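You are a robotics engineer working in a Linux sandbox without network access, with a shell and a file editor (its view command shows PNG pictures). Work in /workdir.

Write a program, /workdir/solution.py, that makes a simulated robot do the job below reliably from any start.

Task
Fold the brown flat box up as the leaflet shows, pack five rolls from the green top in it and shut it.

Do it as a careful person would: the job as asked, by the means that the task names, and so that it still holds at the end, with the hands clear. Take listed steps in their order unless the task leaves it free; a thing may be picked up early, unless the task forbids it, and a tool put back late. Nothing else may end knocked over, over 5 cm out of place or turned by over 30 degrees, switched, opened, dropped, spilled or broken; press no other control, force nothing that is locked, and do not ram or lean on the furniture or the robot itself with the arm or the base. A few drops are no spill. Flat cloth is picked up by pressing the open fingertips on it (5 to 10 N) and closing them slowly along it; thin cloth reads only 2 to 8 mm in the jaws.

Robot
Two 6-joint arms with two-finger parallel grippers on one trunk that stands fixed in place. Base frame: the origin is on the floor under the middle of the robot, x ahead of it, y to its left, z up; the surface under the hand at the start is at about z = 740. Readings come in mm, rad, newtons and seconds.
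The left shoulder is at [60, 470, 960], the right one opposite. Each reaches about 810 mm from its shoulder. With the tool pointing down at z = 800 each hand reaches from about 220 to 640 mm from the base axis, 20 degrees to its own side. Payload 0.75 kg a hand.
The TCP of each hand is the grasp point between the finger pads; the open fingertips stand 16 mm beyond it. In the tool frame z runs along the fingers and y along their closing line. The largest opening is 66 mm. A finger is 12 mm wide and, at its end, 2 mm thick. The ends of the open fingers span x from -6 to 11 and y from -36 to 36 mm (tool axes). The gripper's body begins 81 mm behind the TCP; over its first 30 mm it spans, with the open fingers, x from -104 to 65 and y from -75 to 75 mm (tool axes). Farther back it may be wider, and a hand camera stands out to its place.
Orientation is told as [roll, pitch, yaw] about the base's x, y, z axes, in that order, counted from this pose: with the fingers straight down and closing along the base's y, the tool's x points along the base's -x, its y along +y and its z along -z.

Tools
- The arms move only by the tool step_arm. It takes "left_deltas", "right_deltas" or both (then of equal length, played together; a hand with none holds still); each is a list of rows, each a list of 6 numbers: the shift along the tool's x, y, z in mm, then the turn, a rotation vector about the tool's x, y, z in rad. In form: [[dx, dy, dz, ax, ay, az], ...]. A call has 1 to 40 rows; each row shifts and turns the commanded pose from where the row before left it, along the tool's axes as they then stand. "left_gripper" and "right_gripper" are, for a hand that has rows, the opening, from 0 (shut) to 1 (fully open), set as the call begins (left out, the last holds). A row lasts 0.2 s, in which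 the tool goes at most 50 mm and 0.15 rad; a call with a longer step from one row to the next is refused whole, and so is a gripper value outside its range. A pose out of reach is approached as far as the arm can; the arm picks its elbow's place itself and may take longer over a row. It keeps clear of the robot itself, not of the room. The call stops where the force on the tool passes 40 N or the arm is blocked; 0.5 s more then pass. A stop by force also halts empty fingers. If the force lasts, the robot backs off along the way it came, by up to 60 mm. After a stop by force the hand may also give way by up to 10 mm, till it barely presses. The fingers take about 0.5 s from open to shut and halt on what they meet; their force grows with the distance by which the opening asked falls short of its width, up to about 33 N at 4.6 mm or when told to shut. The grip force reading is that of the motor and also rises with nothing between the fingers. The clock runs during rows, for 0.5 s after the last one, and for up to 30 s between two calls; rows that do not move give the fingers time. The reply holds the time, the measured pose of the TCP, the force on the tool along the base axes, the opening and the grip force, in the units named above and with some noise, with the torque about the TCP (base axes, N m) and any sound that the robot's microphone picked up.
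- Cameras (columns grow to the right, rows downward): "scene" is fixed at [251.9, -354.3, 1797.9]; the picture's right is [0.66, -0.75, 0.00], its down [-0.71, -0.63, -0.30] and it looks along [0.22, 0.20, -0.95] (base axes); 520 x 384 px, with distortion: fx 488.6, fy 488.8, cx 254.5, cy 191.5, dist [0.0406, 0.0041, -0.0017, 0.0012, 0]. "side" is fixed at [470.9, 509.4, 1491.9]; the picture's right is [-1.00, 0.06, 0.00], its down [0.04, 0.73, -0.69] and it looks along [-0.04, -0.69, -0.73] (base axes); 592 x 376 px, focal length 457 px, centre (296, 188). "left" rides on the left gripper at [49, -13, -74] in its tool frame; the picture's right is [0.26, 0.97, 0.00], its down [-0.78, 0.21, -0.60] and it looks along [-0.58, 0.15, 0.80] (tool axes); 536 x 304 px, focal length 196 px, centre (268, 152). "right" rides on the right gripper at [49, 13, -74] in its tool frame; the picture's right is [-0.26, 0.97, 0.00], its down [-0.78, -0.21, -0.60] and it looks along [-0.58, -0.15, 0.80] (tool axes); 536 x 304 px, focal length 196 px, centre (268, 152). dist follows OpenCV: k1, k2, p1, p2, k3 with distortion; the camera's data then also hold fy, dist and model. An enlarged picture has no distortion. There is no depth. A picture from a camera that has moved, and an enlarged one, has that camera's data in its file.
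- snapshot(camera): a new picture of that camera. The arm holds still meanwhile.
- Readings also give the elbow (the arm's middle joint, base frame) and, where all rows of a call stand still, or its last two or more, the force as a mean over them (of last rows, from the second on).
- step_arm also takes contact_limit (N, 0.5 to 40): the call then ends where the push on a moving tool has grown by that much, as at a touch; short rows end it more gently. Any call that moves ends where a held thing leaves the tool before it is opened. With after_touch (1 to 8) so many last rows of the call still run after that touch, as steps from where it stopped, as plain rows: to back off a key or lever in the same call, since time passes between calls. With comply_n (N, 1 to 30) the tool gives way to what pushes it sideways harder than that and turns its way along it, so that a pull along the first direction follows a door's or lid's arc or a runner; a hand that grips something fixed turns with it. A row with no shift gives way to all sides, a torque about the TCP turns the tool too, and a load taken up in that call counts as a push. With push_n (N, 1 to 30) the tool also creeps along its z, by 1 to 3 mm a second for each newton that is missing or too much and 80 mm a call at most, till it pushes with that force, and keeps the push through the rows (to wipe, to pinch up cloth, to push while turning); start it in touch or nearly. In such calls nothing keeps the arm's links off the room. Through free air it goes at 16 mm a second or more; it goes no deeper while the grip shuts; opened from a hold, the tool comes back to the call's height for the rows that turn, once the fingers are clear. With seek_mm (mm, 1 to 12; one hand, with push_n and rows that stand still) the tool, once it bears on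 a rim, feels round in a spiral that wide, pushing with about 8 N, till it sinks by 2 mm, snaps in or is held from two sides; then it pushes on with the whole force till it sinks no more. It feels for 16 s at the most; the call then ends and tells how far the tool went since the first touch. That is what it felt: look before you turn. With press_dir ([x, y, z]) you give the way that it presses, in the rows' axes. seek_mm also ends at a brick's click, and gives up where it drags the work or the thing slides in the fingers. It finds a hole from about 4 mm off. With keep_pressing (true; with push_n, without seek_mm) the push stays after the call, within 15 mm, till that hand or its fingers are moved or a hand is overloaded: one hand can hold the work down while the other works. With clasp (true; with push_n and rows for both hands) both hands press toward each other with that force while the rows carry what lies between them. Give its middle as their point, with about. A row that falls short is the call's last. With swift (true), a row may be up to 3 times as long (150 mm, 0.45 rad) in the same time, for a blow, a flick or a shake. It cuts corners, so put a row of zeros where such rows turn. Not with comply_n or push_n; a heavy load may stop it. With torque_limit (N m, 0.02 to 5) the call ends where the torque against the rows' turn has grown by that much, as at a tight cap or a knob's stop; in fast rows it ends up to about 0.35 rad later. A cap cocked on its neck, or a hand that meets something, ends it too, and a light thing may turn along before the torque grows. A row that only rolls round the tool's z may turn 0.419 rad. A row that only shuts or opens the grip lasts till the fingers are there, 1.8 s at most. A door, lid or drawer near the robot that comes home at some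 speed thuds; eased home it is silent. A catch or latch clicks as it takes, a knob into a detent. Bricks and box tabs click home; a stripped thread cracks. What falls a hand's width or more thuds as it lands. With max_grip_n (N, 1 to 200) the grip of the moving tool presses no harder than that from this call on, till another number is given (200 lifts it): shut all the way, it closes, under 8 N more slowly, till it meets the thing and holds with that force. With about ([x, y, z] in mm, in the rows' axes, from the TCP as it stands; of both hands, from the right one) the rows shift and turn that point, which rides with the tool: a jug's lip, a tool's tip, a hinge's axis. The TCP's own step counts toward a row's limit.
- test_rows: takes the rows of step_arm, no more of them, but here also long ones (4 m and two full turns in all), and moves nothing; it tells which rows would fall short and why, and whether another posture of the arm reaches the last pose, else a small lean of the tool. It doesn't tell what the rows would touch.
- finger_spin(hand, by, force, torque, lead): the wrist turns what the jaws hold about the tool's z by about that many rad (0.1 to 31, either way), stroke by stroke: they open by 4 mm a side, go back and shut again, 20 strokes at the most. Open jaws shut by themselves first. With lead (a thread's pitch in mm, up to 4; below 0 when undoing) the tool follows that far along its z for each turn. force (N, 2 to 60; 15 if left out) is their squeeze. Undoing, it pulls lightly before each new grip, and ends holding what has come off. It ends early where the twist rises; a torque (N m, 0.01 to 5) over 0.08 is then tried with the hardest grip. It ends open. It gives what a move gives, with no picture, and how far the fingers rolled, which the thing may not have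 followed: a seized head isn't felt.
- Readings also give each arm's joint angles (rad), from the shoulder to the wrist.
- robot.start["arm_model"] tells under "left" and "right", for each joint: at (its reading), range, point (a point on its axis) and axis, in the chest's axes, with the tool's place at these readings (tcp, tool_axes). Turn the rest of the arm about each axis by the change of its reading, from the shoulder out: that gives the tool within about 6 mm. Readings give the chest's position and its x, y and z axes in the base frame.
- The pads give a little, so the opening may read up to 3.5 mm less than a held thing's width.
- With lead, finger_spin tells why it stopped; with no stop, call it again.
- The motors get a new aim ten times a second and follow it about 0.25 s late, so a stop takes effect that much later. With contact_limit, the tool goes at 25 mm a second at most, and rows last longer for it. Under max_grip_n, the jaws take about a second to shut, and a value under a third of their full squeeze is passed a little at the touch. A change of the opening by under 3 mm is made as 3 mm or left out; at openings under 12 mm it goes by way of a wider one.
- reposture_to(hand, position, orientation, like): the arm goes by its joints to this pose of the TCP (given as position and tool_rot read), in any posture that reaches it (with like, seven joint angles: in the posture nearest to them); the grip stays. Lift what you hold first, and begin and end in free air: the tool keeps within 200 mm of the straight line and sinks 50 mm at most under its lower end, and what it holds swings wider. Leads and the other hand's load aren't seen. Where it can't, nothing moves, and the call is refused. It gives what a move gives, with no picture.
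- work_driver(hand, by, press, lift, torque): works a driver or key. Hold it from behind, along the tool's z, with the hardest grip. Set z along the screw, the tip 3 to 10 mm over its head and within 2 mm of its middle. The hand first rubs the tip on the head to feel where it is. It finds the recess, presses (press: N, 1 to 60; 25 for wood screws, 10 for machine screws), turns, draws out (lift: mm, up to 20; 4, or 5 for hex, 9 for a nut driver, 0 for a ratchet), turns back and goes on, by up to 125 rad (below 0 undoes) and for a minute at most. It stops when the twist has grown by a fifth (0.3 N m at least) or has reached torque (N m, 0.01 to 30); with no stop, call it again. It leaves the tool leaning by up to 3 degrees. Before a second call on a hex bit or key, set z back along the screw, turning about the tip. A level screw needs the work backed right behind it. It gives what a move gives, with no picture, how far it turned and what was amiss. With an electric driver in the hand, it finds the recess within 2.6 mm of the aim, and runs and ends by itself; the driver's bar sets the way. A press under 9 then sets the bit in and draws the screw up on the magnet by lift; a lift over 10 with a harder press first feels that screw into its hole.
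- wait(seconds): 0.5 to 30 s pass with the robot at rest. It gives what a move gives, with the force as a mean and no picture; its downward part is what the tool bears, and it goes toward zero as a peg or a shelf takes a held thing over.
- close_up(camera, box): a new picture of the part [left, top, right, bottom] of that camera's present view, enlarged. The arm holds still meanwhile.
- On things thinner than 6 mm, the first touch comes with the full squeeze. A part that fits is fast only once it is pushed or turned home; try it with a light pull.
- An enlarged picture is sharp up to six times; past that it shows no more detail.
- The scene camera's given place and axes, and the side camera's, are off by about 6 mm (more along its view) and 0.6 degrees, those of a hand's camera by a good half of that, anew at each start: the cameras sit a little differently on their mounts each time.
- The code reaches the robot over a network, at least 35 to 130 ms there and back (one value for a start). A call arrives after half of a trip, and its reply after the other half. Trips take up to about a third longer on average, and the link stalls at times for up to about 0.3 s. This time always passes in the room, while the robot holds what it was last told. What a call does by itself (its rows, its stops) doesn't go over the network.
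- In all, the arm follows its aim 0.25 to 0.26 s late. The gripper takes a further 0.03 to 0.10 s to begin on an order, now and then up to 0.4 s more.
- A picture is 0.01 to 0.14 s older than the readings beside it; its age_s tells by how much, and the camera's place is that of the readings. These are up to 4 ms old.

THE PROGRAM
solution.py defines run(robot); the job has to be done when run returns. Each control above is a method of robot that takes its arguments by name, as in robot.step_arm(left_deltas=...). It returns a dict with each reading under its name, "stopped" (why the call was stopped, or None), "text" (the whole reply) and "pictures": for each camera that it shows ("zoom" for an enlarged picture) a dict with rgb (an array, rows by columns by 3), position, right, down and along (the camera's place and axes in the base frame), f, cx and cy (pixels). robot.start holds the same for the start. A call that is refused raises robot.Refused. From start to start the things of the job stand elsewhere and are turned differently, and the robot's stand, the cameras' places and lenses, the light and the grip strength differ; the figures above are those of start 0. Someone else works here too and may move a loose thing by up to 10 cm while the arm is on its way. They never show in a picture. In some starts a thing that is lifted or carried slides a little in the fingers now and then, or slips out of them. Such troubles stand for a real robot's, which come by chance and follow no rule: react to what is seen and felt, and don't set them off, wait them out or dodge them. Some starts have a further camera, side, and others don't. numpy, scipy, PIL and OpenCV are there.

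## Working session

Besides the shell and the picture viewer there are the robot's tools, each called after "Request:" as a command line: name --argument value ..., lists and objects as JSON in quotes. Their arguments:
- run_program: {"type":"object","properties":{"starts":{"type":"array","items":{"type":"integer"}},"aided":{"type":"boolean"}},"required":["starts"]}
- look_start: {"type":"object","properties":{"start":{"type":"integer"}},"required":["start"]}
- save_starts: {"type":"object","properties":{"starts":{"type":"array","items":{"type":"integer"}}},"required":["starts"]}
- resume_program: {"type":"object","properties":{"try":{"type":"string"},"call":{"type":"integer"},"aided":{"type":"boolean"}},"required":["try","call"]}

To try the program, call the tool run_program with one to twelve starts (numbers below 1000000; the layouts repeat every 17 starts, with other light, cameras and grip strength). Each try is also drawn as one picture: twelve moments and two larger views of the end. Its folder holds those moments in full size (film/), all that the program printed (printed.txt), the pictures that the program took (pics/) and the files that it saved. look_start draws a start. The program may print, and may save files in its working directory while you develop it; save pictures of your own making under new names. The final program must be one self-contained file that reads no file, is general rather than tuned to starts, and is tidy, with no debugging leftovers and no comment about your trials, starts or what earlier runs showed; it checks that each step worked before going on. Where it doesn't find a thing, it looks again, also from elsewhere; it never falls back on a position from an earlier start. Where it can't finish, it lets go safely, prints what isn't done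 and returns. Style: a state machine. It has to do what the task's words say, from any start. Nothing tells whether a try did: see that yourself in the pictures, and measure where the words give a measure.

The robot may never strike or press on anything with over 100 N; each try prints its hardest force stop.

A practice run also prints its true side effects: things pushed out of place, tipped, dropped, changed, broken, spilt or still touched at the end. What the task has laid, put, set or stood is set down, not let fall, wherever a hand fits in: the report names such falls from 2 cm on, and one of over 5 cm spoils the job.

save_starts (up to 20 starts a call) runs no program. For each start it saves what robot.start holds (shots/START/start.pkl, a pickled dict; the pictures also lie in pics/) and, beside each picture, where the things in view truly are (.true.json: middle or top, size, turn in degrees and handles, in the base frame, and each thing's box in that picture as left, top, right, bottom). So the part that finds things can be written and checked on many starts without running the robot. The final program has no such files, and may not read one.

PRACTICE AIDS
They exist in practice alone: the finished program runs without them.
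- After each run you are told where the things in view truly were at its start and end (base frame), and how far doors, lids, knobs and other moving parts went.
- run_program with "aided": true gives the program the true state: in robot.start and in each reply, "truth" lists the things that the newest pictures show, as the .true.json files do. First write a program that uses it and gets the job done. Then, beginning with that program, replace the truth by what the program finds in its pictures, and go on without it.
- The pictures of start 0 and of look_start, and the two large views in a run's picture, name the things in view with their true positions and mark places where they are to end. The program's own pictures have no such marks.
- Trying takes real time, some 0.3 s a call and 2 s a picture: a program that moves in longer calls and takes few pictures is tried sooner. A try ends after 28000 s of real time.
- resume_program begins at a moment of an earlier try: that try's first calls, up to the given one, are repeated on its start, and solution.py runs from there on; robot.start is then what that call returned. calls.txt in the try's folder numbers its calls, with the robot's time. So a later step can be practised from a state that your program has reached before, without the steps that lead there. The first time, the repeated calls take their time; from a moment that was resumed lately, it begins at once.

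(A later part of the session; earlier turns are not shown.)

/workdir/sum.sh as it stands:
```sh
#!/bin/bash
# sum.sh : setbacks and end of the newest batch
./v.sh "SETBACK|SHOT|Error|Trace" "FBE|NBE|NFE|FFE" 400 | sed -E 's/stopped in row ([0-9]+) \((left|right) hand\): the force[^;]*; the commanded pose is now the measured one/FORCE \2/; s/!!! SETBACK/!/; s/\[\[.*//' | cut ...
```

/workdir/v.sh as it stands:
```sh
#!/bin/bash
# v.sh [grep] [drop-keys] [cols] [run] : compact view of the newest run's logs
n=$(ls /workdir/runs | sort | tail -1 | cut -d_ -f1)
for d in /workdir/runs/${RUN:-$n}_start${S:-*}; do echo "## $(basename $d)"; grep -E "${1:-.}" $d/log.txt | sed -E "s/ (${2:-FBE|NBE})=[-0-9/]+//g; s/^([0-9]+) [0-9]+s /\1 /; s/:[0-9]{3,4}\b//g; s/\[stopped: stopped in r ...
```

Request:
run_program --starts '[170,173,176,178,181,182,183,186,172,175]' --aided true

```text
start 170: the program ran to its end; ended at 1354 s after 862 calls; force stops 0; side effects: none; picture: runs/107_start170/film.png
truly, at the start (base frame, mm): brown flat box middle [449.0, -232.0, 741.0], turned -158.0 degrees; roll middle [477.0, 123.0, 750.0], turned 84.0 degrees; brown flat box inside top [450.0, -234.0, 743.0], turned -158.0 degrees; roll middle [327.0, 9.0, 750.0], turned -101.0 degrees; roll middle [566.0, 121.0, 750.0], turned 94.0 degrees; roll middle [440.0, 27.0, 750.0], turned 35.0 degrees; roll middle [355.0, 140.0, 750.0], turned -27.0 degrees; brown flat box right front ear middle [285.0, -182.0, 741.0], turned to -0.0 degrees (shut 90.0, open 0.0); brown flat box wall top middle [398.0, -104.0, 741.0], turned to -0.0 degrees (shut 90.0, open 0.0); brown flat box front wall middle [409.0, -132.0, 741.0], turned to -0.0 degrees (shut 90.0, open 0.0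); brown flat box inner wall middle [387.0, -77.0, 741.0], turned to -0.0 degrees (shut 90.0, open 0.0); brown flat box right side middle [325.0, -282.0, 741.0], turned to 0.0 degrees (shut 90.0, open 0.0); brown flat box left front ear middle [532.0, -83.0, 741.0], turned to -0.0 degrees (shut 90.0, open 0.0); brown flat box right back ear middle [365.0, -381.0, 741.0], turned to 0.0 degrees (shut 90.0, open 0.0); brown flat box back wall middle [489.0, -333.0, 741.0], turned to -0.0 degrees (shut 90.0, open 0.0); brown flat box left side middle [573.0, -183.0, 741.0], turned to 0.0 degrees (shut 90.0, open 0.0)
truly, at the end (base frame, mm): brown flat box middle [403.0, 61.0, 741.0], turned -180.0 degrees; roll middle [448.0, 100.0, 753.0], turned -68.0 degrees; brown flat box inside top [403.0, 60.0, 743.0], turned -180.0 degrees; roll middle [353.0, 18.0, 753.0], turned 38.0 degrees; roll middle [448.0, 17.0, 753.0], turned -7.0 degrees; roll middle [398.0, 61.0, 753.0], turned -41.0 degrees; hinge pin middle [388.0, 572.0, 759.0], turned -90.0 degrees; hinge pin middle [426.0, 572.0, 759.0], turned -90.0 degrees; hinge pin middle [464.0, 572.0, 759.0], turned -90.0 degrees; pin rest middle [445.0, 575.0, 750.0], turned -90.0 degrees; hinge pin middle [502.0, 572.0, 759.0], turned -90.0 degrees; brown flat box wall top middle [402.0, 140.0, 795.0], turned to 82.2 degrees (shut 90.0, open 0.0); brown flat box right front ear middle [325.0, 140.0, 768.0], turned to 89.6 degrees (shut 90.0, open 0.0); brown flat box front wall middle [402.0, 143.0, 768.0], turned to 89.5 degrees (shut 90.0, open 0.0); brown flat box inner wall middle [402.0, 136.0, 769.0], turned to 96.9 degrees (shut 90.0, open 0.0); brown flat box lid flap middle [402.0, 132.0, 767.0], turned to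 85.6 degrees (shut 90.0, open 0.0)
truly, parts that move: brown flat box right front ear turns from 90 (shut) to 0 (open) degrees: -0 at the start, -21.9 to 167.7 on the way, 89.6 at the end; brown flat box wall top turns from 90 (shut) to 0 (open) degrees: -0 at the start, -0.2 to 98.4 on the way, 82.2 at the end; brown flat box front wall turns from 90 (shut) to 0 (open) degrees: -0 at the start, -0.5 to 90.5 on the way, 89.5 at the end; brown flat box inner wall turns from 90 (shut) to 0 (open) degrees: -0 at the start, -1.6 to 109.7 on the way, 96.9 at the end; brown flat box right side turns from 90 (shut) to 0 (open) degrees: 0 at the start, 0 to 144.6 on the way, 89.6 at the end; brown flat box left front ear turns from 90 (shut) to 0 (open) degrees: -0 at the start, -13.7 to 171.2 on the way, 89.6 at the end; brown flat box right back ear turns from 90 (shut) to 0 (open) degrees: 0 at the start, -21.9 to 168.5 on the way, 89.6 at the end; brown flat box back wall turns from 90 (shut) to 0 (open) degrees: -0 at the start, -0.7 to 90.5 on the way, 87.6 at the end

start 173: the program ran to its end; ended at 1902 s after 1180 calls; force stops 2, the hardest at 40 N; side effects: none; picture: runs/107_start173/film.png
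truly, at the start (base frame, mm): brown flat box middle [439.0, -175.0, 741.0], turned -178.0 degrees; roll middle [385.0, 89.0, 750.0], turned -90.0 degrees; brown flat box inside top [439.0, -176.0, 743.0], turned -178.0 degrees; roll middle [476.0, 84.0, 750.0], turned 18.0 degrees; roll middle [625.0, 83.0, 750.0], turned 81.0 degrees; roll middle [556.0, 180.0, 750.0], turned 83.0 degrees; roll middle [418.0, 168.0, 750.0], turned -23.0 degrees; brown flat box right front ear middle [303.0, -71.0, 741.0], turned to -0.0 degrees (shut 90.0, open 0.0); brown flat box right side middle [306.0, -179.0, 741.0], turned to 0.0 degrees (shut 90.0, open 0.0); brown flat box front wall middle [436.0, -66.0, 741.0], turned to -0.0 degrees (shut 90.0, open 0.0); brown flat box wall top middle [435.0, -37.0, 741.0], turned to -0.0 degrees (shut 90.0, open 0.0); brown flat box inner wall middle [434.0, -7.0, 741.0], turned to -0.0 degrees (shut 90.0, open 0.0); brown flat box right back ear middle [309.0, -286.0, 741.0], turned to 0.0 degrees (shut 90.0, open 0.0); brown flat box back wall middle [442.0, -283.0, 741.0], turned to -0.0 degrees (shut 90.0, open 0.0); brown flat box left front ear middle [568.0, -63.0, 741.0], turned to -0.0 degrees (shut 90.0, open 0.0); brown flat box left side middle [572.0, -171.0, 741.0], turned to 0.0 degrees (shut 90.0, open 0.0)
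truly, at the end (base frame, mm): brown flat box middle [401.0, 38.0, 741.0], turned -180.0 degrees; roll middle [448.0, -8.0, 753.0], turned -47.0 degrees; brown flat box inside top [401.0, 37.0, 743.0], turned -180.0 degrees; roll middle [404.0, 32.0, 753.0], turned 78.0 degrees; roll middle [352.0, -3.0, 753.0], turned 37.0 degrees; roll middle [448.0, 77.0, 753.0], turned -48.0 degrees; roll middle [351.0, 72.0, 753.0], turned 24.0 degrees; hinge pin middle [439.0, 622.0, 759.0], turned -90.0 degrees; hinge pin middle [477.0, 622.0, 759.0], turned -90.0 degrees; hinge pin middle [515.0, 622.0, 759.0], turned -90.0 degrees; pin rest middle [495.0, 625.0, 750.0], turned -90.0 degrees; brown flat box wall top middle [400.0, 117.0, 796.0], turned to 73.8 degrees (shut 90.0, open 0.0); brown flat box right front ear middle [323.0, 117.0, 768.0], turned to 89.6 degrees (shut 90.0, open 0.0); hinge pin middle [553.0, 622.0, 759.0], turned -90.0 degrees; brown flat box front wall middle [400.0, 120.0, 768.0], turned to 89.7 degrees (shut 90.0, open 0.0); brown flat box inner wall middle [400.0, 113.0, 770.0], turned to 105.1 degrees (shut 90.0, open 0.0)
truly, parts that move: brown flat box right front ear turns from 90 (shut) to 0 (open) degrees: -0 at the start, -6.4 to 164.1 on the way, 89.6 at the end; brown flat box right side turns from 90 (shut) to 0 (open) degrees: 0 at the start, 0 to 137.8 on the way, 89.5 at the end; brown flat box front wall turns from 90 (shut) to 0 (open) degrees: -0 at the start, -0.4 to 94.4 on the way, 89.7 at the end; brown flat box wall top turns from 90 (shut) to 0 (open) degrees: -0 at the start, -0 to 79.1 on the way, 73.8 at the end; brown flat box inner wall turns from 90 (shut) to 0 (open) degrees: -0 at the start, -0.6 to 124.7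 on the way, 105.1 at the end; brown flat box right back ear turns from 90 (shut) to 0 (open) degrees: 0 at the start, -6.3 to 165.5 on the way, 89.4 at the end; brown flat box back wall turns from 90 (shut) to 0 (open) degrees: -0 at the start, -0.4 to 90.5 on the way, 87 at the end; brown flat box left front ear turns from 90 (shut) to 0 (open) degrees: -0 at the start, -5 to 169.7 on the way, 89.6 at the end

start 176: the program ran to its end; ended at 1278 s after 792 calls; force stops 0; side effects: none; picture: runs/107_start176/film.png
truly, at the start (base frame, mm): brown flat box middle [450.0, -174.0, 741.0], turned 171.0 degrees; roll middle [397.0, 75.0, 750.0], turned -90.0 degrees; brown flat box inside top [449.0, -176.0, 743.0], turned 171.0 degrees; roll middle [610.0, 74.0, 750.0], turned 110.0 degrees; roll middle [544.0, 189.0, 750.0], turned 81.0 degrees; roll middle [440.0, 222.0, 750.0], turned -47.0 degrees; roll middle [495.0, 76.0, 750.0], turned 17.0 degrees; brown flat box right side middle [318.0, -153.0, 741.0], turned to 0.0 degrees (shut 90.0, open 0.0); brown flat box right back ear middle [301.0, -259.0, 741.0], turned to 0.0 degrees (shut 90.0, open 0.0); brown flat box back wall middle [432.0, -281.0, 741.0], turned to -0.0 degrees (shut 90.0, open 0.0); brown flat box right front ear middle [335.0, -47.0, 741.0], turned to -0.0 degrees (shut 90.0, open 0.0); brown flat box front wall middle [467.0, -68.0, 741.0], turned to -0.0 degrees (shut 90.0, open 0.0); brown flat box wall top middle [472.0, -38.0, 741.0], turned to -0.0 degrees (shut 90.0, open 0.0); brown flat box inner wall middle [476.0, -9.0, 741.0], turned to -0.0 degrees (shut 90.0, open 0.0); brown flat box left side middle [581.0, -196.0, 741.0], turned to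 0.0 degrees (shut 90.0, open 0.0); brown flat box right lid wing middle [294.0, -367.0, 741.0], turned to 0.0 degrees (shut 90.0, open 0.0)
truly, at the end (base frame, mm): brown flat box middle [396.0, 43.0, 741.0], turned -180.0 degrees; roll middle [348.0, -3.0, 753.0], turned -64.0 degrees; brown flat box inside top [396.0, 41.0, 743.0], turned -180.0 degrees; roll middle [395.0, 37.0, 753.0], turned 168.0 degrees; roll middle [444.0, 79.0, 753.0], turned -132.0 degrees; roll middle [444.0, -2.0, 753.0], turned -100.0 degrees; hinge pin middle [439.0, 622.0, 759.0], turned -90.0 degrees; hinge pin middle [477.0, 622.0, 759.0], turned -90.0 degrees; hinge pin middle [515.0, 622.0, 759.0], turned -90.0 degrees; pin rest middle [495.0, 625.0, 750.0], turned -90.0 degrees; brown flat box wall top middle [395.0, 121.0, 795.0], turned to 80.5 degrees (shut 90.0, open 0.0); brown flat box right front ear middle [318.0, 121.0, 768.0], turned to 89.6 degrees (shut 90.0, open 0.0); brown flat box front wall middle [395.0, 124.0, 768.0], turned to 89.5 degrees (shut 90.0, open 0.0); brown flat box inner wall middle [395.0, 117.0, 770.0], turned to 98.7 degrees (shut 90.0, open 0.0); hinge pin middle [553.0, 622.0, 759.0], turned -90.0 degrees; brown flat box lid flap middle [395.0, 113.0, 767.0], turned to 85.7 degrees (shut 90.0, open 0.0)
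truly, parts that move: brown flat box right side turns from 90 (shut) to 0 (open) degrees: 0 at the start, 0 to 136.7 on the way, 89.6 at the end; brown flat box right back ear turns from 90 (shut) to 0 (open) degrees: 0 at the start, -3.9 to 168.7 on the way, 89.7 at the end; brown flat box back wall turns from 90 (shut) to 0 (open) degrees: -0 at the start, -0.2 to 90.5 on the way, 87.7 at the end; brown flat box right front ear turns from 90 (shut) to 0 (open) degrees: -0 at the start, -4 to 169.3 on the way, 89.6 at the end; brown flat box front wall turns from 90 (shut) to 0 (open) degrees: -0 at the start, -0.2 to 91 on the way, 89.5 at the end; brown flat box wall top turns from 90 (shut) to 0 (open) degrees: -0 at the start, -0.1 to 98.2 on the way, 80.5 at the end; brown flat box inner wall turns from 90 (shut) to 0 (open) degrees: -0 at the start, -0 to 109.2 on the way, 98.7 at the end; brown flat box left side turns from 90 (shut) to 0 (open) degrees: 0 at the start, 0 to 138.1 on the way, 88.8 at the end

start 178: the program ran to its end; ended at 1397 s after 864 calls; force stops 1, the hardest at 40 N; side effects: none; picture: runs/107_start178/film.png
truly, at the start (base frame, mm): brown flat box middle [388.0, -252.0, 741.0], turned -178.0 degrees; roll middle [541.0, 21.0, 750.0], turned 78.0 degrees; brown flat box inside top [388.0, -254.0, 743.0], turned -178.0 degrees; roll middle [358.0, 151.0, 750.0], turned -65.0 degrees; roll middle [452.0, 35.0, 750.0], turned -12.0 degrees; roll middle [493.0, 163.0, 750.0], turned 92.0 degrees; roll middle [309.0, 36.0, 750.0], turned -82.0 degrees; brown flat box front wall middle [384.0, -144.0, 741.0], turned to -0.0 degrees (shut 90.0, open 0.0); brown flat box right front ear middle [251.0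, -149.0, 741.0], turned to -0.0 degrees (shut 90.0, open 0.0); brown flat box wall top middle [383.0, -114.0, 741.0], turned to -0.0 degrees (shut 90.0, open 0.0); brown flat box inner wall middle [382.0, -85.0, 741.0], turned to -0.0 degrees (shut 90.0, open 0.0); brown flat box right side middle [255.0, -257.0, 741.0], turned to 0.0 degrees (shut 90.0, open 0.0); brown flat box left front ear middle [517.0, -140.0, 741.0], turned to -0.0 degrees (shut 90.0, open 0.0); brown flat box back wall middle [392.0, -360.0, 741.0], turned to -0.0 degrees (shut 90.0, open 0.0); brown flat box left side middle [521.0, -247.0, 741.0], turned to 0.0 degrees (shut 90.0, open 0.0); brown flat box right back ear middle [259.0, -364.0, 741.0], turned to 0.0 degrees (shut 90.0, open 0.0)
truly, at the end (base frame, mm): brown flat box middle [400.0, 63.0, 741.0], turned 180.0 degrees; roll middle [351.0, 14.0, 753.0], turned 42.0 degrees; brown flat box inside top [400.0, 61.0, 743.0], turned 180.0 degrees; roll middle [444.0, 19.0, 753.0], turned -109.0 degrees; roll middle [349.0, 104.0, 753.0], turned -111.0 degrees; roll middle [445.0, 104.0, 753.0], turned -29.0 degrees; roll middle [400.0, 59.0, 753.0], turned 120.0 degrees; brown flat box wall top middle [400.0, 141.0, 795.0], turned to 81.6 degrees (shut 90.0, open 0.0); brown flat box right front ear middle [323.0, 141.0, 768.0], turned to 89.6 degrees (shut 90.0, open 0.0); brown flat box front wall middle [400.0, 144.0, 768.0], turned to 89.5 degrees (shut 90.0, open 0.0); brown flat box inner wall middle [400.0, 137.0, 769.0], turned to 97.5 degrees (shut 90.0, open 0.0); brown flat box lid flap middle [400.0, 133.0, 768.0], turned to 87.7 degrees (shut 90.0, open 0.0); brown flat box left front ear middle [478.0, 140.0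, 768.0], turned to 89.6 degrees (shut 90.0, open 0.0); brown flat box right side middle [293.0, 63.0, 768.0], turned to 89.4 degrees (shut 90.0, open 0.0); brown flat box right lid wing middle [298.0, 60.0, 772.0], turned to 90.5 degrees (shut 90.0, open 0.0); brown flat box lid middle [400.0, 57.0, 792.0], turned to 92.4 degrees (shut 90.0, open 0.0)
truly, parts that move: brown flat box front wall turns from 90 (shut) to 0 (open) degrees: -0 at the start, -0.2 to 91.4 on the way, 89.5 at the end; brown flat box right front ear turns from 90 (shut) to 0 (open) degrees: -0 at the start, -13.3 to 167.7 on the way, 89.6 at the end; brown flat box wall top turns from 90 (shut) to 0 (open) degrees: -0 at the start, -0.1 to 98.4 on the way, 81.6 at the end; brown flat box inner wall turns from 90 (shut) to 0 (open) degrees: -0 at the start, -1.6 to 109.7 on the way, 97.5 at the end; brown flat box right side turns from 90 (shut) to 0 (open) degrees: 0 at the start, 0 to 141.1 on the way, 89.4 at the end; brown flat box left front ear turns from 90 (shut) to 0 (open) degrees: -0 at the start, -10.9 to 170.7 on the way, 89.6 at the end; brown flat box back wall turns from 90 (shut) to 0 (open) degrees: -0 at the start, -0.6 to 90.5 on the way, 89 at the end; brown flat box left side turns from 90 (shut) to 0 (open) degrees: 0 at the start, 0 to 139.8 on the way, 88.9 at the end

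start 181: the program ran to its end; ended at 1451 s after 898 calls; force stops 1, the hardest at 40 N; side effects: none; picture: runs/107_start181/film.png
truly, at the start (base frame, mm): brown flat box middle [411.0, -333.0, 741.0], turned -154.0 degrees; roll middle [450.0, 52.0, 750.0], turned 51.0 degrees; brown flat box inside top [411.0, -335.0, 743.0], turned -154.0 degrees; roll middle [335.0, 18.0, 750.0], turned -39.0 degrees; roll middle [332.0, -74.0, 750.0], turned -115.0 degrees; roll middle [564.0, -101.0, 750.0], turned 132.0 degrees; roll middle [453.0, -73.0, 750.0], turned 11.0 degrees; brown flat box front wall middle [364.0, -235.0, 741.0], turned to -0.0 degrees (shut 90.0, open 0.0); brown flat box right side middle [291.0, -390.0, 741.0], turned to 0.0 degrees (shut 90.0, open 0.0); brown flat box wall top middle [351.0, -208.0, 741.0], turned to -0.0 degrees (shut 90.0, open 0.0); brown flat box right front ear middle [244.0, -293.0, 741.0], turned to -0.0 degrees (shut 90.0, open 0.0); brown flat box inner wall middle [338.0, -182.0, 741.0], turned to -0.0 degrees (shut 90.0, open 0.0); brown flat box back wall middle [457.0, -431.0, 741.0], turned to -0.0 degrees (shut 90.0, open 0.0); brown flat box right back ear middle [337.0, -487.0, 741.0], turned to 0.0 degrees (shut 90.0, open 0.0); brown flat box left side middle [531.0, -275.0, 741.0], turned to 0.0 degrees (shut 90.0, open 0.0); brown flat box left front ear middle [484.0, -179.0, 741.0], turned to -0.0 degrees (shut 90.0, open 0.0)
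truly, at the end (base frame, mm): brown flat box middle [402.0, 45.0, 741.0], turned -179.0 degrees; roll middle [451.0, 0.0, 753.0], turned 8.0 degrees; brown flat box inside top [402.0, 43.0, 743.0], turned -179.0 degrees; roll middle [356.0, -1.0, 753.0], turned -68.0 degrees; roll middle [452.0, 81.0, 753.0], turned -10.0 degrees; roll middle [355.0, 76.0, 753.0], turned -140.0 degrees; roll middle [402.0, 40.0, 753.0], turned -155.0 degrees; hinge pin middle [389.0, 472.0, 759.0], turned -90.0 degrees; hinge pin middle [427.0, 472.0, 759.0], turned -90.0 degrees; hinge pin middle [465.0, 472.0, 759.0], turned -90.0 degrees; pin rest middle [445.0, 475.0, 750.0], turned -90.0 degrees; hinge pin middle [503.0, 472.0, 759.0], turned -90.0 degrees; brown flat box wall top middle [401.0, 123.0, 795.0], turned to 84.4 degrees (shut 90.0, open 0.0); brown flat box right front ear middle [323.0, 121.0, 768.0], turned to 89.6 degrees (shut 90.0, open 0.0); brown flat box front wall middle [400.0, 126.0, 768.0], turned to 89.5 degrees (shut 90.0, open 0.0); brown flat box inner wall middle [401.0, 119.0, 769.0], turned to 94.8 degrees (shut 90.0, open 0.0)
truly, parts that move: brown flat box front wall turns from 90 (shut) to 0 (open) degrees: -0 at the start, -0.8 to 90.6 on the way, 89.5 at the end; brown flat box right side turns from 90 (shut) to 0 (open) degrees: 0 at the start, 0 to 143.6 on the way, 89.5 at the end; brown flat box wall top turns from 90 (shut) to 0 (open) degrees: -0 at the start, -0 to 98.5 on the way, 84.4 at the end; brown flat box right front ear turns from 90 (shut) to 0 (open) degrees: -0 at the start, -20.7 to 170.5 on the way, 89.6 at the end; brown flat box inner wall turns from 90 (shut) to 0 (open) degrees: -0 at the start, -1.4 to 108.6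 on the way, 94.8 at the end; brown flat box back wall turns from 90 (shut) to 0 (open) degrees: -0 at the start, -0.4 to 90.5 on the way, 87.3 at the end; brown flat box right back ear turns from 90 (shut) to 0 (open) degrees: 0 at the start, -20.7 to 168 on the way, 89.4 at the end; brown flat box left side turns from 90 (shut) to 0 (open) degrees: 0 at the start, 0 to 137.8 on the way, 89 at the end

start 182: the program ran to its end; ended at 1693 s after 923 calls; force stops 2, the hardest at 43 N; side effects: band box inner is still touched; picture: runs/107_start182/film.png
truly, at the start (base frame, mm): brown flat box middle [404.0, -219.0, 741.0], turned 168.0 degrees; roll middle [339.0, 84.0, 750.0], turned -14.0 degrees; brown flat box inside top [404.0, -221.0, 743.0], turned 168.0 degrees; roll middle [298.0, -11.0, 750.0], turned -103.0 degrees; roll middle [433.0, 36.0, 750.0], turned 9.0 degrees; roll middle [454.0, 170.0, 750.0], turned 45.0 degrees; roll middle [556.0, 2.0, 750.0], turned 101.0 degrees; brown flat box inner wall middle [438.0, -55.0, 741.0], turned to -0.0 degrees (shut 90.0, open 0.0); brown flat box wall top middle [432.0, -84.0, 741.0], turned to -0.0 degrees (shut 90.0, open 0.0); brown flat box right side middle [274.0, -193.0, 741.0], turned to 0.0 degrees (shut 90.0, open 0.0); brown flat box front wall middle [426.0, -113.0, 741.0], turned to -0.0 degrees (shut 90.0, open 0.0); brown flat box right front ear middle [296.0, -87.0, 741.0], turned to -0.0 degrees (shut 90.0, open 0.0); brown flat box back wall middle [383.0, -325.0, 741.0], turned to -0.0 degrees (shut 90.0, open 0.0); brown flat box right back ear middle [253.0, -298.0, 741.0], turned to 0.0 degrees (shut 90.0, open 0.0); brown flat box left side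 middle [535.0, -246.0, 741.0], turned to 0.0 degrees (shut 90.0, open 0.0); brown flat box left front ear middle [556.0, -141.0, 741.0], turned to -0.0 degrees (shut 90.0, open 0.0)
truly, at the end (base frame, mm): brown flat box middle [382.0, -74.0, 742.0], turned 179.0 degrees; roll middle [285.0, 209.0, 750.0], turned -10.0 degrees; brown flat box inside top [382.0, -75.0, 743.0], turned 179.0 degrees; roll middle [351.0, 209.0, 750.0], turned 16.0 degrees; roll middle [413.0, 220.0, 750.0], turned 124.0 degrees; roll middle [504.0, 211.0, 750.0], turned -50.0 degrees; roll middle [454.0, 170.0, 750.0], turned 45.0 degrees; brown flat box wall top middle [383.0, 7.0, 798.0], turned to 19.8 degrees (shut 90.0, open 0.0); brown flat box inner wall middle [383.0, -10.0, 780.0], turned to 122.9 degrees (shut 90.0, open 0.0); brown flat box right front ear middle [304.0, 6.0, 770.0], turned to 89.9 degrees (shut 90.0, open 0.0); brown flat box front wall middle [383.0, 8.0, 768.0], turned to 90.1 degrees (shut 90.0, open 0.0); brown flat box left side middle [490.0, -75.0, 768.0], turned to 85.9 degrees (shut 90.0, open 0.0); brown flat box left back ear middle [460.0, -153.0, 770.0], turned to 89.2 degrees (shut 90.0, open 0.0); brown flat box right side middle [273.0, -72.0, 768.0], turned to 85.9 degrees (shut 90.0, open 0.0); brown flat box left front ear middle [462.0, 4.0, 770.0], turned to 89.9 degrees (shut 90.0, open 0.0); brown flat box right back ear middle [302.0, -153.0, 770.0], turned to 85.9 degrees (shut 90.0, open 0.0)
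truly, parts that move: brown flat box inner wall turns from 90 (shut) to 0 (open) degrees: -0 at the start, -0.7 to 123.3 on the way, 122.9 at the end; brown flat box wall top turns from 90 (shut) to 0 (open) degrees: -0 at the start, -0.1 to 20.8 on the way, 19.8 at the end; brown flat box right side turns from 90 (shut) to 0 (open) degrees: 0 at the start, 0 to 138.2 on the way, 85.9 at the end; brown flat box front wall turns from 90 (shut) to 0 (open) degrees: -0 at the start, -0.4 to 91 on the way, 90.1 at the end; brown flat box right front ear turns from 90 (shut) to 0 (open) degrees: -0 at the start, -7.6 to 166.5 on the way, 89.9 at the end; brown flat box back wall turns from 90 (shut) to 0 (open) degrees: -0 at the start, -1 to 0.9 on the way, -0.3 at the end; brown flat box right back ear turns from 90 (shut) to 0 (open) degrees: 0 at the start, -7.6 to 165.8 on the way, 85.9 at the end; brown flat box left side turns from 90 (shut) to 0 (open) degrees: 0 at the start, 0 to 137.9 on the way, 85.9 at the end

start 183: the program ran to its end; ended at 1414 s after 890 calls; force stops 0; side effects: none; picture: runs/107_start183/film.png
truly, at the start (base frame, mm): brown flat box middle [479.0, -197.0, 741.0], turned 167.0 degrees; roll middle [503.0, 82.0, 750.0], turned 87.0 degrees; brown flat box inside top [478.0, -199.0, 743.0], turned 167.0 degrees; roll middle [321.0, 63.0, 750.0], turned -100.0 degrees; roll middle [521.0, 210.0, 750.0], turned 50.0 degrees; roll middle [374.0, 165.0, 750.0], turned -63.0 degrees; roll middle [406.0, 54.0, 750.0], turned 21.0 degrees; brown flat box right front ear middle [372.0, -63.0, 741.0], turned to -0.0 degrees (shut 90.0, open 0.0); brown flat box right side middle [349.0, -168.0, 741.0],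 turned to 0.0 degrees (shut 90.0, open 0.0); brown flat box inner wall middle [515.0, -34.0, 741.0], turned to -0.0 degrees (shut 90.0, open 0.0); brown flat box wall top middle [509.0, -62.0, 741.0], turned to -0.0 degrees (shut 90.0, open 0.0); brown flat box right back ear middle [325.0, -273.0, 741.0], turned to 0.0 degrees (shut 90.0, open 0.0); brown flat box front wall middle [502.0, -92.0, 741.0], turned to -0.0 degrees (shut 90.0, open 0.0); brown flat box back wall middle [455.0, -303.0, 741.0], turned to -0.0 degrees (shut 90.0, open 0.0); brown flat box right lid wing middle [312.0, -380.0, 741.0], turned to 0.0 degrees (shut 90.0, open 0.0)
truly, at the end (base frame, mm): brown flat box middle [365.0, -35.0, 741.0], turned 180.0 degrees; roll middle [418.0, 3.0, 753.0], turned -109.0 degrees; roll middle [417.0, -77.0, 753.0], turned 41.0 degrees; roll middle [319.0, -3.0, 753.0], turned -136.0 degrees; roll middle [367.0, -40.0, 753.0], turned 43.0 degrees; roll middle [323.0, -79.0, 753.0], turned -11.0 degrees; hinge pin middle [426.0, 622.0, 759.0], turned -90.0 degrees; hinge pin middle [464.0, 622.0, 759.0], turned -90.0 degrees; pin rest middle [445.0, 625.0, 750.0], turned -90.0 degrees; hinge pin middle [502.0, 622.0, 759.0], turned -90.0 degrees; brown flat box wall top middle [366.0, 43.0, 795.0], turned to 80.3 degrees (shut 90.0, open 0.0); brown flat box front wall middle [366.0, 47.0, 768.0], turned to 89.5 degrees (shut 90.0, open 0.0)
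truly, parts that move: brown flat box right front ear turns from 90 (shut) to 0 (open) degrees: -0 at the start, -8.3 to 167.2 on the way, 89.6 at the end; brown flat box right side turns from 90 (shut) to 0 (open) degrees: 0 at the start, 0 to 138.7 on the way, 89.4 at the end; brown flat box inner wall turns from 90 (shut) to 0 (open) degrees: -0 at the start, -1.4 to 109.9 on the way, 98.8 at the end; brown flat box wall top turns from 90 (shut) to 0 (open) degrees: -0 at the start, -0.1 to 98.5 on the way, 80.3 at the end; brown flat box right back ear turns from 90 (shut) to 0 (open) degrees: 0 at the start, -8.3 to 170 on the way, 89.7 at the end; brown flat box front wall turns from 90 (shut) to 0 (open) degrees: -0 at the start, -0.2 to 90.6 on the way, 89.5 at the end; brown flat box back wall turns from 90 (shut) to 0 (open) degrees: -0 at the start, -0.5 to 90.5 on the way, 87.5 at the end; brown flat box right lid wing turns from 90 (shut) to 0 (open) degrees: 0 at the start, 0 to 165.5 on the way, 92.1 at the end

start 186: the program ran to its end; ended at 120 s after 68 calls; force stops 0; side effects: none; picture: runs/107_start186/film.png
truly, at the start (base frame, mm): brown flat box middle [516.0, -298.0, 741.0], turned 171.0 degrees; roll middle [463.0, 67.0, 750.0], turned 26.0 degrees; brown flat box inside top [516.0, -299.0, 743.0], turned 171.0 degrees; roll middle [454.0, -17.0, 750.0], turned 19.0 degrees; roll middle [366.0, -48.0, 750.0], turned -107.0 degrees; roll middle [370.0, 103.0, 750.0], turned -11.0 degrees; roll middle [561.0, 12.0, 750.0], turned 140.0 degrees; brown flat box right side middle [385.0, -277.0, 741.0], turned to 0.0 degrees (shut 90.0, open 0.0); brown flat box right front ear middle [402.0, -171.0,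 741.0], turned to -0.0 degrees (shut 90.0, open 0.0); brown flat box right back ear middle [368.0, -383.0, 741.0], turned to 0.0 degrees (shut 90.0, open 0.0); brown flat box front wall middle [533.0, -191.0, 741.0], turned to -0.0 degrees (shut 90.0, open 0.0); brown flat box wall top middle [538.0, -161.0, 741.0], turned to -0.0 degrees (shut 90.0, open 0.0); brown flat box inner wall middle [543.0, -132.0, 741.0], turned to -0.0 degrees (shut 90.0, open 0.0); brown flat box back wall middle [499.0, -405.0, 741.0], turned to -0.0 degrees (shut 90.0, open 0.0); brown flat box right lid wing middle [362.0, -490.0, 741.0], turned to 0.0 degrees (shut 90.0, open 0.0); brown flat box lid middle [483.0, -506.0, 741.0], turned to 0.0 degrees (shut 90.0, open 0.0)
truly, at the end (base frame, mm): brown flat box middle [516.0, -298.0, 741.0], turned 171.0 degrees; roll middle [463.0, 67.0, 750.0], turned 26.0 degrees; brown flat box inside top [516.0, -299.0, 743.0], turned 171.0 degrees; roll middle [454.0, -17.0, 750.0], turned 19.0 degrees; roll middle [366.0, -48.0, 750.0], turned -107.0 degrees; roll middle [370.0, 103.0, 750.0], turned -11.0 degrees; roll middle [561.0, 12.0, 750.0], turned 140.0 degrees; brown flat box right lid wing middle [362.0, -490.0, 741.0], turned to 0.0 degrees (shut 90.0, open 0.0); brown flat box lid flap middle [468.0, -604.0, 741.0], turned to 0.0 degrees (shut 90.0, open 0.0); brown flat box lid middle [483.0, -506.0, 741.0], turned to 0.0 degrees (shut 90.0, open 0.0); brown flat box right back ear middle [368.0, -383.0, 741.0], turned to 0.0 degrees (shut 90.0, open 0.0); pin rest middle [495.0, 575.0, 750.0], turned -90.0 degrees; hinge pin middle [552.0, 572.0, 759.0], turned -90.0 degrees; brown flat box back wall middle [499.0, -405.0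, 741.0], turned to -0.0 degrees (shut 90.0, open 0.0); brown flat box left lid wing middle [603.0, -529.0, 741.0], turned to 0.0 degrees (shut 90.0, open 0.0); brown flat box right side middle [385.0, -277.0, 741.0], turned to 0.0 degrees (shut 90.0, open 0.0)
truly, parts that move: brown flat box right side turns from 90 (shut) to 0 (open) degrees: 0 at the start, 0 to 0 on the way, 0 at the end; brown flat box right front ear turns from 90 (shut) to 0 (open) degrees: -0 at the start, -0 to -0 on the way, -0 at the end; brown flat box right back ear turns from 90 (shut) to 0 (open) degrees: 0 at the start, 0 to 0 on the way, 0 at the end; brown flat box front wall turns from 90 (shut) to 0 (open) degrees: -0 at the start, -0 to -0 on the way, -0 at the end; brown flat box wall top turns from 90 (shut) to 0 (open) degrees: -0 at the start, -0 to -0 on the way, -0 at the end; brown flat box inner wall turns from 90 (shut) to 0 (open) degrees: -0 at the start, -0 to -0 on the way, -0 at the end; brown flat box back wall turns from 90 (shut) to 0 (open) degrees: -0 at the start, -0 to -0 on the way, -0 at the end; brown flat box right lid wing turns from 90 (shut) to 0 (open) degrees: 0 at the start, 0 to 0 on the way, 0 at the end

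start 172: the program ran to its end; ended at 1274 s after 826 calls; force stops 0; side effects: none; picture: runs/107_start172/film.png
truly, at the start (base frame, mm): brown flat box middle [435.0, -249.0, 741.0], turned 179.0 degrees; roll middle [347.0, 76.0, 750.0], turned -33.0 degrees; brown flat box inside top [435.0, -250.0, 743.0], turned 179.0 degrees; roll middle [310.0, -24.0, 750.0], turned -65.0 degrees; roll middle [440.0, -20.0, 750.0], turned 10.0 degrees; roll middle [447.0, 82.0, 750.0], turned 29.0 degrees; roll middle [556.0, 22.0, 750.0], turned 82.0 degrees; brown flat box right side middle [302.0, -246.0, 741.0], turned to 0.0 degrees (shut 90.0, open 0.0); brown flat box front wall middle [437.0, -140.0, 741.0], turned to -0.0 degrees (shut 90.0, open 0.0); brown flat box back wall middle [433.0, -357.0, 741.0], turned to -0.0 degrees (shut 90.0, open 0.0); brown flat box wall top middle [438.0, -111.0, 741.0], turned to -0.0 degrees (shut 90.0, open 0.0); brown flat box right front ear middle [304.0, -139.0, 741.0], turned to -0.0 degrees (shut 90.0, open 0.0); brown flat box right back ear middle [300.0, -354.0, 741.0], turned to 0.0 degrees (shut 90.0, open 0.0); brown flat box inner wall middle [438.0, -81.0, 741.0], turned to -0.0 degrees (shut 90.0, open 0.0); brown flat box left side middle [568.0, -251.0, 741.0], turned to 0.0 degrees (shut 90.0, open 0.0); brown flat box left front ear middle [570.0, -144.0, 741.0], turned to -0.0 degrees (shut 90.0, open 0.0)
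truly, at the end (base frame, mm): brown flat box middle [403.0, 68.0, 741.0], turned -179.0 degrees; roll middle [357.0, 102.0, 753.0], turned -11.0 degrees; brown flat box inside top [403.0, 66.0, 743.0], turned -179.0 degrees; roll middle [449.0, 104.0, 753.0], turned -65.0 degrees; roll middle [356.0, 25.0, 753.0], turned 53.0 degrees; roll middle [453.0, 25.0, 753.0], turned -26.0 degrees; roll middle [403.0, 66.0, 753.0], turned 1.0 degrees; hinge pin middle [389.0, 522.0, 759.0], turned -90.0 degrees; hinge pin middle [427.0, 522.0, 759.0], turned -90.0 degrees; hinge pin middle [465.0, 522.0, 759.0], turned -90.0 degrees; pin rest middle [445.0, 525.0, 750.0], turned -90.0 degrees; hinge pin middle [503.0, 522.0, 759.0], turned -90.0 degrees; brown flat box wall top middle [402.0, 147.0, 795.0], turned to 83.8 degrees (shut 90.0, open 0.0); brown flat box right front ear middle [325.0, 145.0, 768.0], turned to 89.6 degrees (shut 90.0, open 0.0); brown flat box front wall middle [402.0, 150.0, 768.0], turned to 89.5 degrees (shut 90.0, open 0.0); brown flat box inner wall middle [402.0, 143.0, 769.0], turned to 95.4 degrees (shut 90.0, open 0.0)
truly, parts that move: brown flat box right side turns from 90 (shut) to 0 (open) degrees: 0 at the start, 0 to 140.6 on the way, 89.6 at the end; brown flat box front wall turns from 90 (shut) to 0 (open) degrees: -0 at the start, -0.7 to 90.8 on the way, 89.5 at the end; brown flat box back wall turns from 90 (shut) to 0 (open) degrees: -0 at the start, -0.5 to 90.5 on the way, 87.8 at the end; brown flat box wall top turns from 90 (shut) to 0 (open) degrees: -0 at the start, -0 to 98.6 on the way, 83.8 at the end; brown flat box right front ear turns from 90 (shut) to 0 (open) degrees: -0 at the start, -12.5 to 168.4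 on the way, 89.6 at the end; brown flat box right back ear turns from 90 (shut) to 0 (open) degrees: 0 at the start, -12.5 to 168.2 on the way, 89.9 at the end; brown flat box inner wall turns from 90 (shut) to 0 (open) degrees: -0 at the start, -0 to 109.4 on the way, 95.4 at the end; brown flat box left side turns from 90 (shut) to 0 (open) degrees: 0 at the start, 0 to 139.1 on the way, 89.2 at the end

start 175: the program ran to its end; ended at 1438 s after 915 calls; force stops 2, the hardest at 46 N; side effects: none; picture: runs/107_start175/film.png
truly, at the start (base frame, mm): brown flat box middle [481.0, -305.0, 741.0], turned -163.0 degrees; roll middle [437.0, -16.0, 750.0], turned 14.0 degrees; brown flat box inside top [481.0, -306.0, 743.0], turned -163.0 degrees; roll middle [361.0, -34.0, 750.0], turned -86.0 degrees; roll middle [390.0, 119.0, 750.0], turned -11.0 degrees; roll middle [506.0, 76.0, 750.0], turned 55.0 degrees; roll middle [592.0, -81.0, 750.0], turned 110.0 degrees; brown flat box right side middle [353.0, -344.0, 741.0], turned to 0.0 degrees (shut 90.0, open 0.0); brown flat box back wall middle [512.0, -408.0, 741.0], turned to -0.0 degrees (shut 90.0, open 0.0); brown flat box right back ear middle [385.0, -446.0, 741.0], turned to 0.0 degrees (shut 90.0, open 0.0); brown flat box front wall middle [449.0, -201.0, 741.0], turned to -0.0 degrees (shut 90.0, open 0.0); brown flat box right front ear middle [322.0, -241.0, 741.0], turned to -0.0 degrees (shut 90.0, open 0.0); brown flat box wall top middle [440.0, -172.0, 741.0], turned to -0.0 degrees (shut 90.0, open 0.0); brown flat box lid middle [543.0, -506.0, 741.0], turned to 0.0 degrees (shut 90.0, open 0.0); brown flat box left side middle [608.0, -265.0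, 741.0], turned to 0.0 degrees (shut 90.0, open 0.0); brown flat box right lid wing middle [426.0, -546.0, 741.0], turned to 0.0 degrees (shut 90.0, open 0.0)
truly, at the end (base frame, mm): brown flat box middle [399.0, 63.0, 741.0], turned -179.0 degrees; roll middle [397.0, 59.0, 753.0], turned 30.0 degrees; roll middle [351.0, 20.0, 753.0], turned 9.0 degrees; roll middle [448.0, 98.0, 753.0], turned -23.0 degrees; roll middle [449.0, 15.0, 753.0], turned -117.0 degrees; roll middle [352.0, 99.0, 753.0], turned 97.0 degrees; hinge pin middle [465.0, 522.0, 759.0], turned -90.0 degrees; pin rest middle [445.0, 525.0, 750.0], turned -90.0 degrees; hinge pin middle [503.0, 522.0, 759.0], turned -90.0 degrees; brown flat box wall top middle [399.0, 142.0, 795.0], turned to 81.9 degrees (shut 90.0, open 0.0); brown flat box right front ear middle [321.0, 141.0, 768.0], turned to 89.6 degrees (shut 90.0, open 0.0); brown flat box front wall middle [399.0, 145.0, 768.0], turned to 89.5 degrees (shut 90.0, open 0.0); brown flat box inner wall middle [399.0, 138.0, 769.0], turned to 97.2 degrees (shut 90.0, open 0.0); brown flat box lid flap middle [399.0, 134.0, 766.0], turned to 85.1 degrees (shut 90.0, open 0.0); brown flat box left front ear middle [476.0, 143.0, 768.0], turned to 89.6 degrees (shut 90.0, open 0.0); brown flat box right side middle [293.0, 62.0, 768.0], turned to 89.7 degrees (shut 90.0, open 0.0)
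truly, parts that move: brown flat box right side turns from 90 (shut) to 0 (open) degrees: 0 at the start, 0 to 141.5 on the way, 89.7 at the end; brown flat box back wall turns from 90 (shut) to 0 (open) degrees: -0 at the start, -0.6 to 90.5 on the way, 87.8 at the end; brown flat box right back ear turns from 90 (shut) to 0 (open) degrees: 0 at the start, -14 to 170.9 on the way, 89.8 at the end; brown flat box front wall turns from 90 (shut) to 0 (open) degrees: -0 at the start, -0.2 to 90.6 on the way, 89.5 at the end; brown flat box right front ear turns from 90 (shut) to 0 (open) degrees: -0 at the start, -14 to 170.5 on the way, 89.6 at the end; brown flat box wall top turns from 90 (shut) to 0 (open) degrees: -0 at the start, -0.1 to 97.5 on the way, 81.9 at the end; brown flat box lid turns from 90 (shut) to 0 (open) degrees: 0 at the start, -1.8 to 94.7 on the way, 94.7 at the end; brown flat box left side turns from 90 (shut) to 0 (open) degrees: 0 at the start, 0 to 139.5 on the way, 89.7 at the end
```

```bash
cd /workdir; ./sum.sh
```

```text
## 107_start170
SHOT end front=90 inner=97 rim=82 box 403 61 0 
## 107_start172
SHOT end front=90 inner=95 rim=84 box 403 68 1 
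## 107_start173
! lip the rim does not stay up fold_flap <- lip
! front_wall the front wall does not stay up front_wall
! front_wall the front wall does not stay up front_wall
! front_wall FORCE left send <- push <- lift_front <- front_wall
SHOT end front=90 inner=105 rim=74 box 401 38 0 
## 107_start175
! lock FORCE right send <- move <- press_tabs_home <- lock
! lid_flaps FORCE right send <- move <- land <- fold_flap <- lid_flaps
SHOT end front=90 inner=97 rim=82 tuck=85 box 399 63 1 
## 107_start176
SHOT end front=90 inner=99 rim=80 box 396 43 0 
## 107_start178
! lock FORCE right send <- move <- press_tabs_home <- lock
SHOT end front=90 inner=98 lid=92 NS=89 NW=90 rim=82 tuck=88 box 400 63 0 
## 107_start181
! near_side FORCE right send <- push <- fold <- fold_flap <- near_side
! lid_flaps the box does not look as expected observe <- look_from <- measure_flap <- fold_flap <- lid_flaps
SHOT end front=90 inner=95 rim=84 box 402 45 1 
## 107_start182
! lip the rim does not stay up fold_flap <- lip
! front_wall the front wall does not stay up front_wall
! front_wall FORCE right send <- push <- lift_front <- front_wall
! front_wall the front wall does not stay up front_wall
! front_wall the front wall does not stay up front_wall
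! front_wall the front wall does not stay up front_wall
! lip_over FORCE left send <- push <- squeeze <- push_lip_down <- lip_over
SHOT end FS=86 front=90 inner=123 NS=86 rim=20 box 382 -74 -1 
## 107_start183
! pack the box does not look as expected observe <- look_from <- rolls_in_box <- pack
! pack a roll cannot be carried to its place carry <- pack
SHOT end front=90 rim=80 box 365 -35 0 
## 107_start186
! survey the box does not look as expected observe <- look_from <- calibrate <- survey
! survey the box does not look as expected observe <- look_from <- calibrate <- survey
! survey the box does not look as expected observe <- look_from <- calibrate <- survey
! survey the box does not look as expected observe <- look_from <- calibrate <- survey
! survey the box does not look as expected observe <- look_from <- calibrate <- survey
! survey the box does not look as expected observe <- look_from <- calibrate <- survey
SHOT end  box 516 -298 -9 
```

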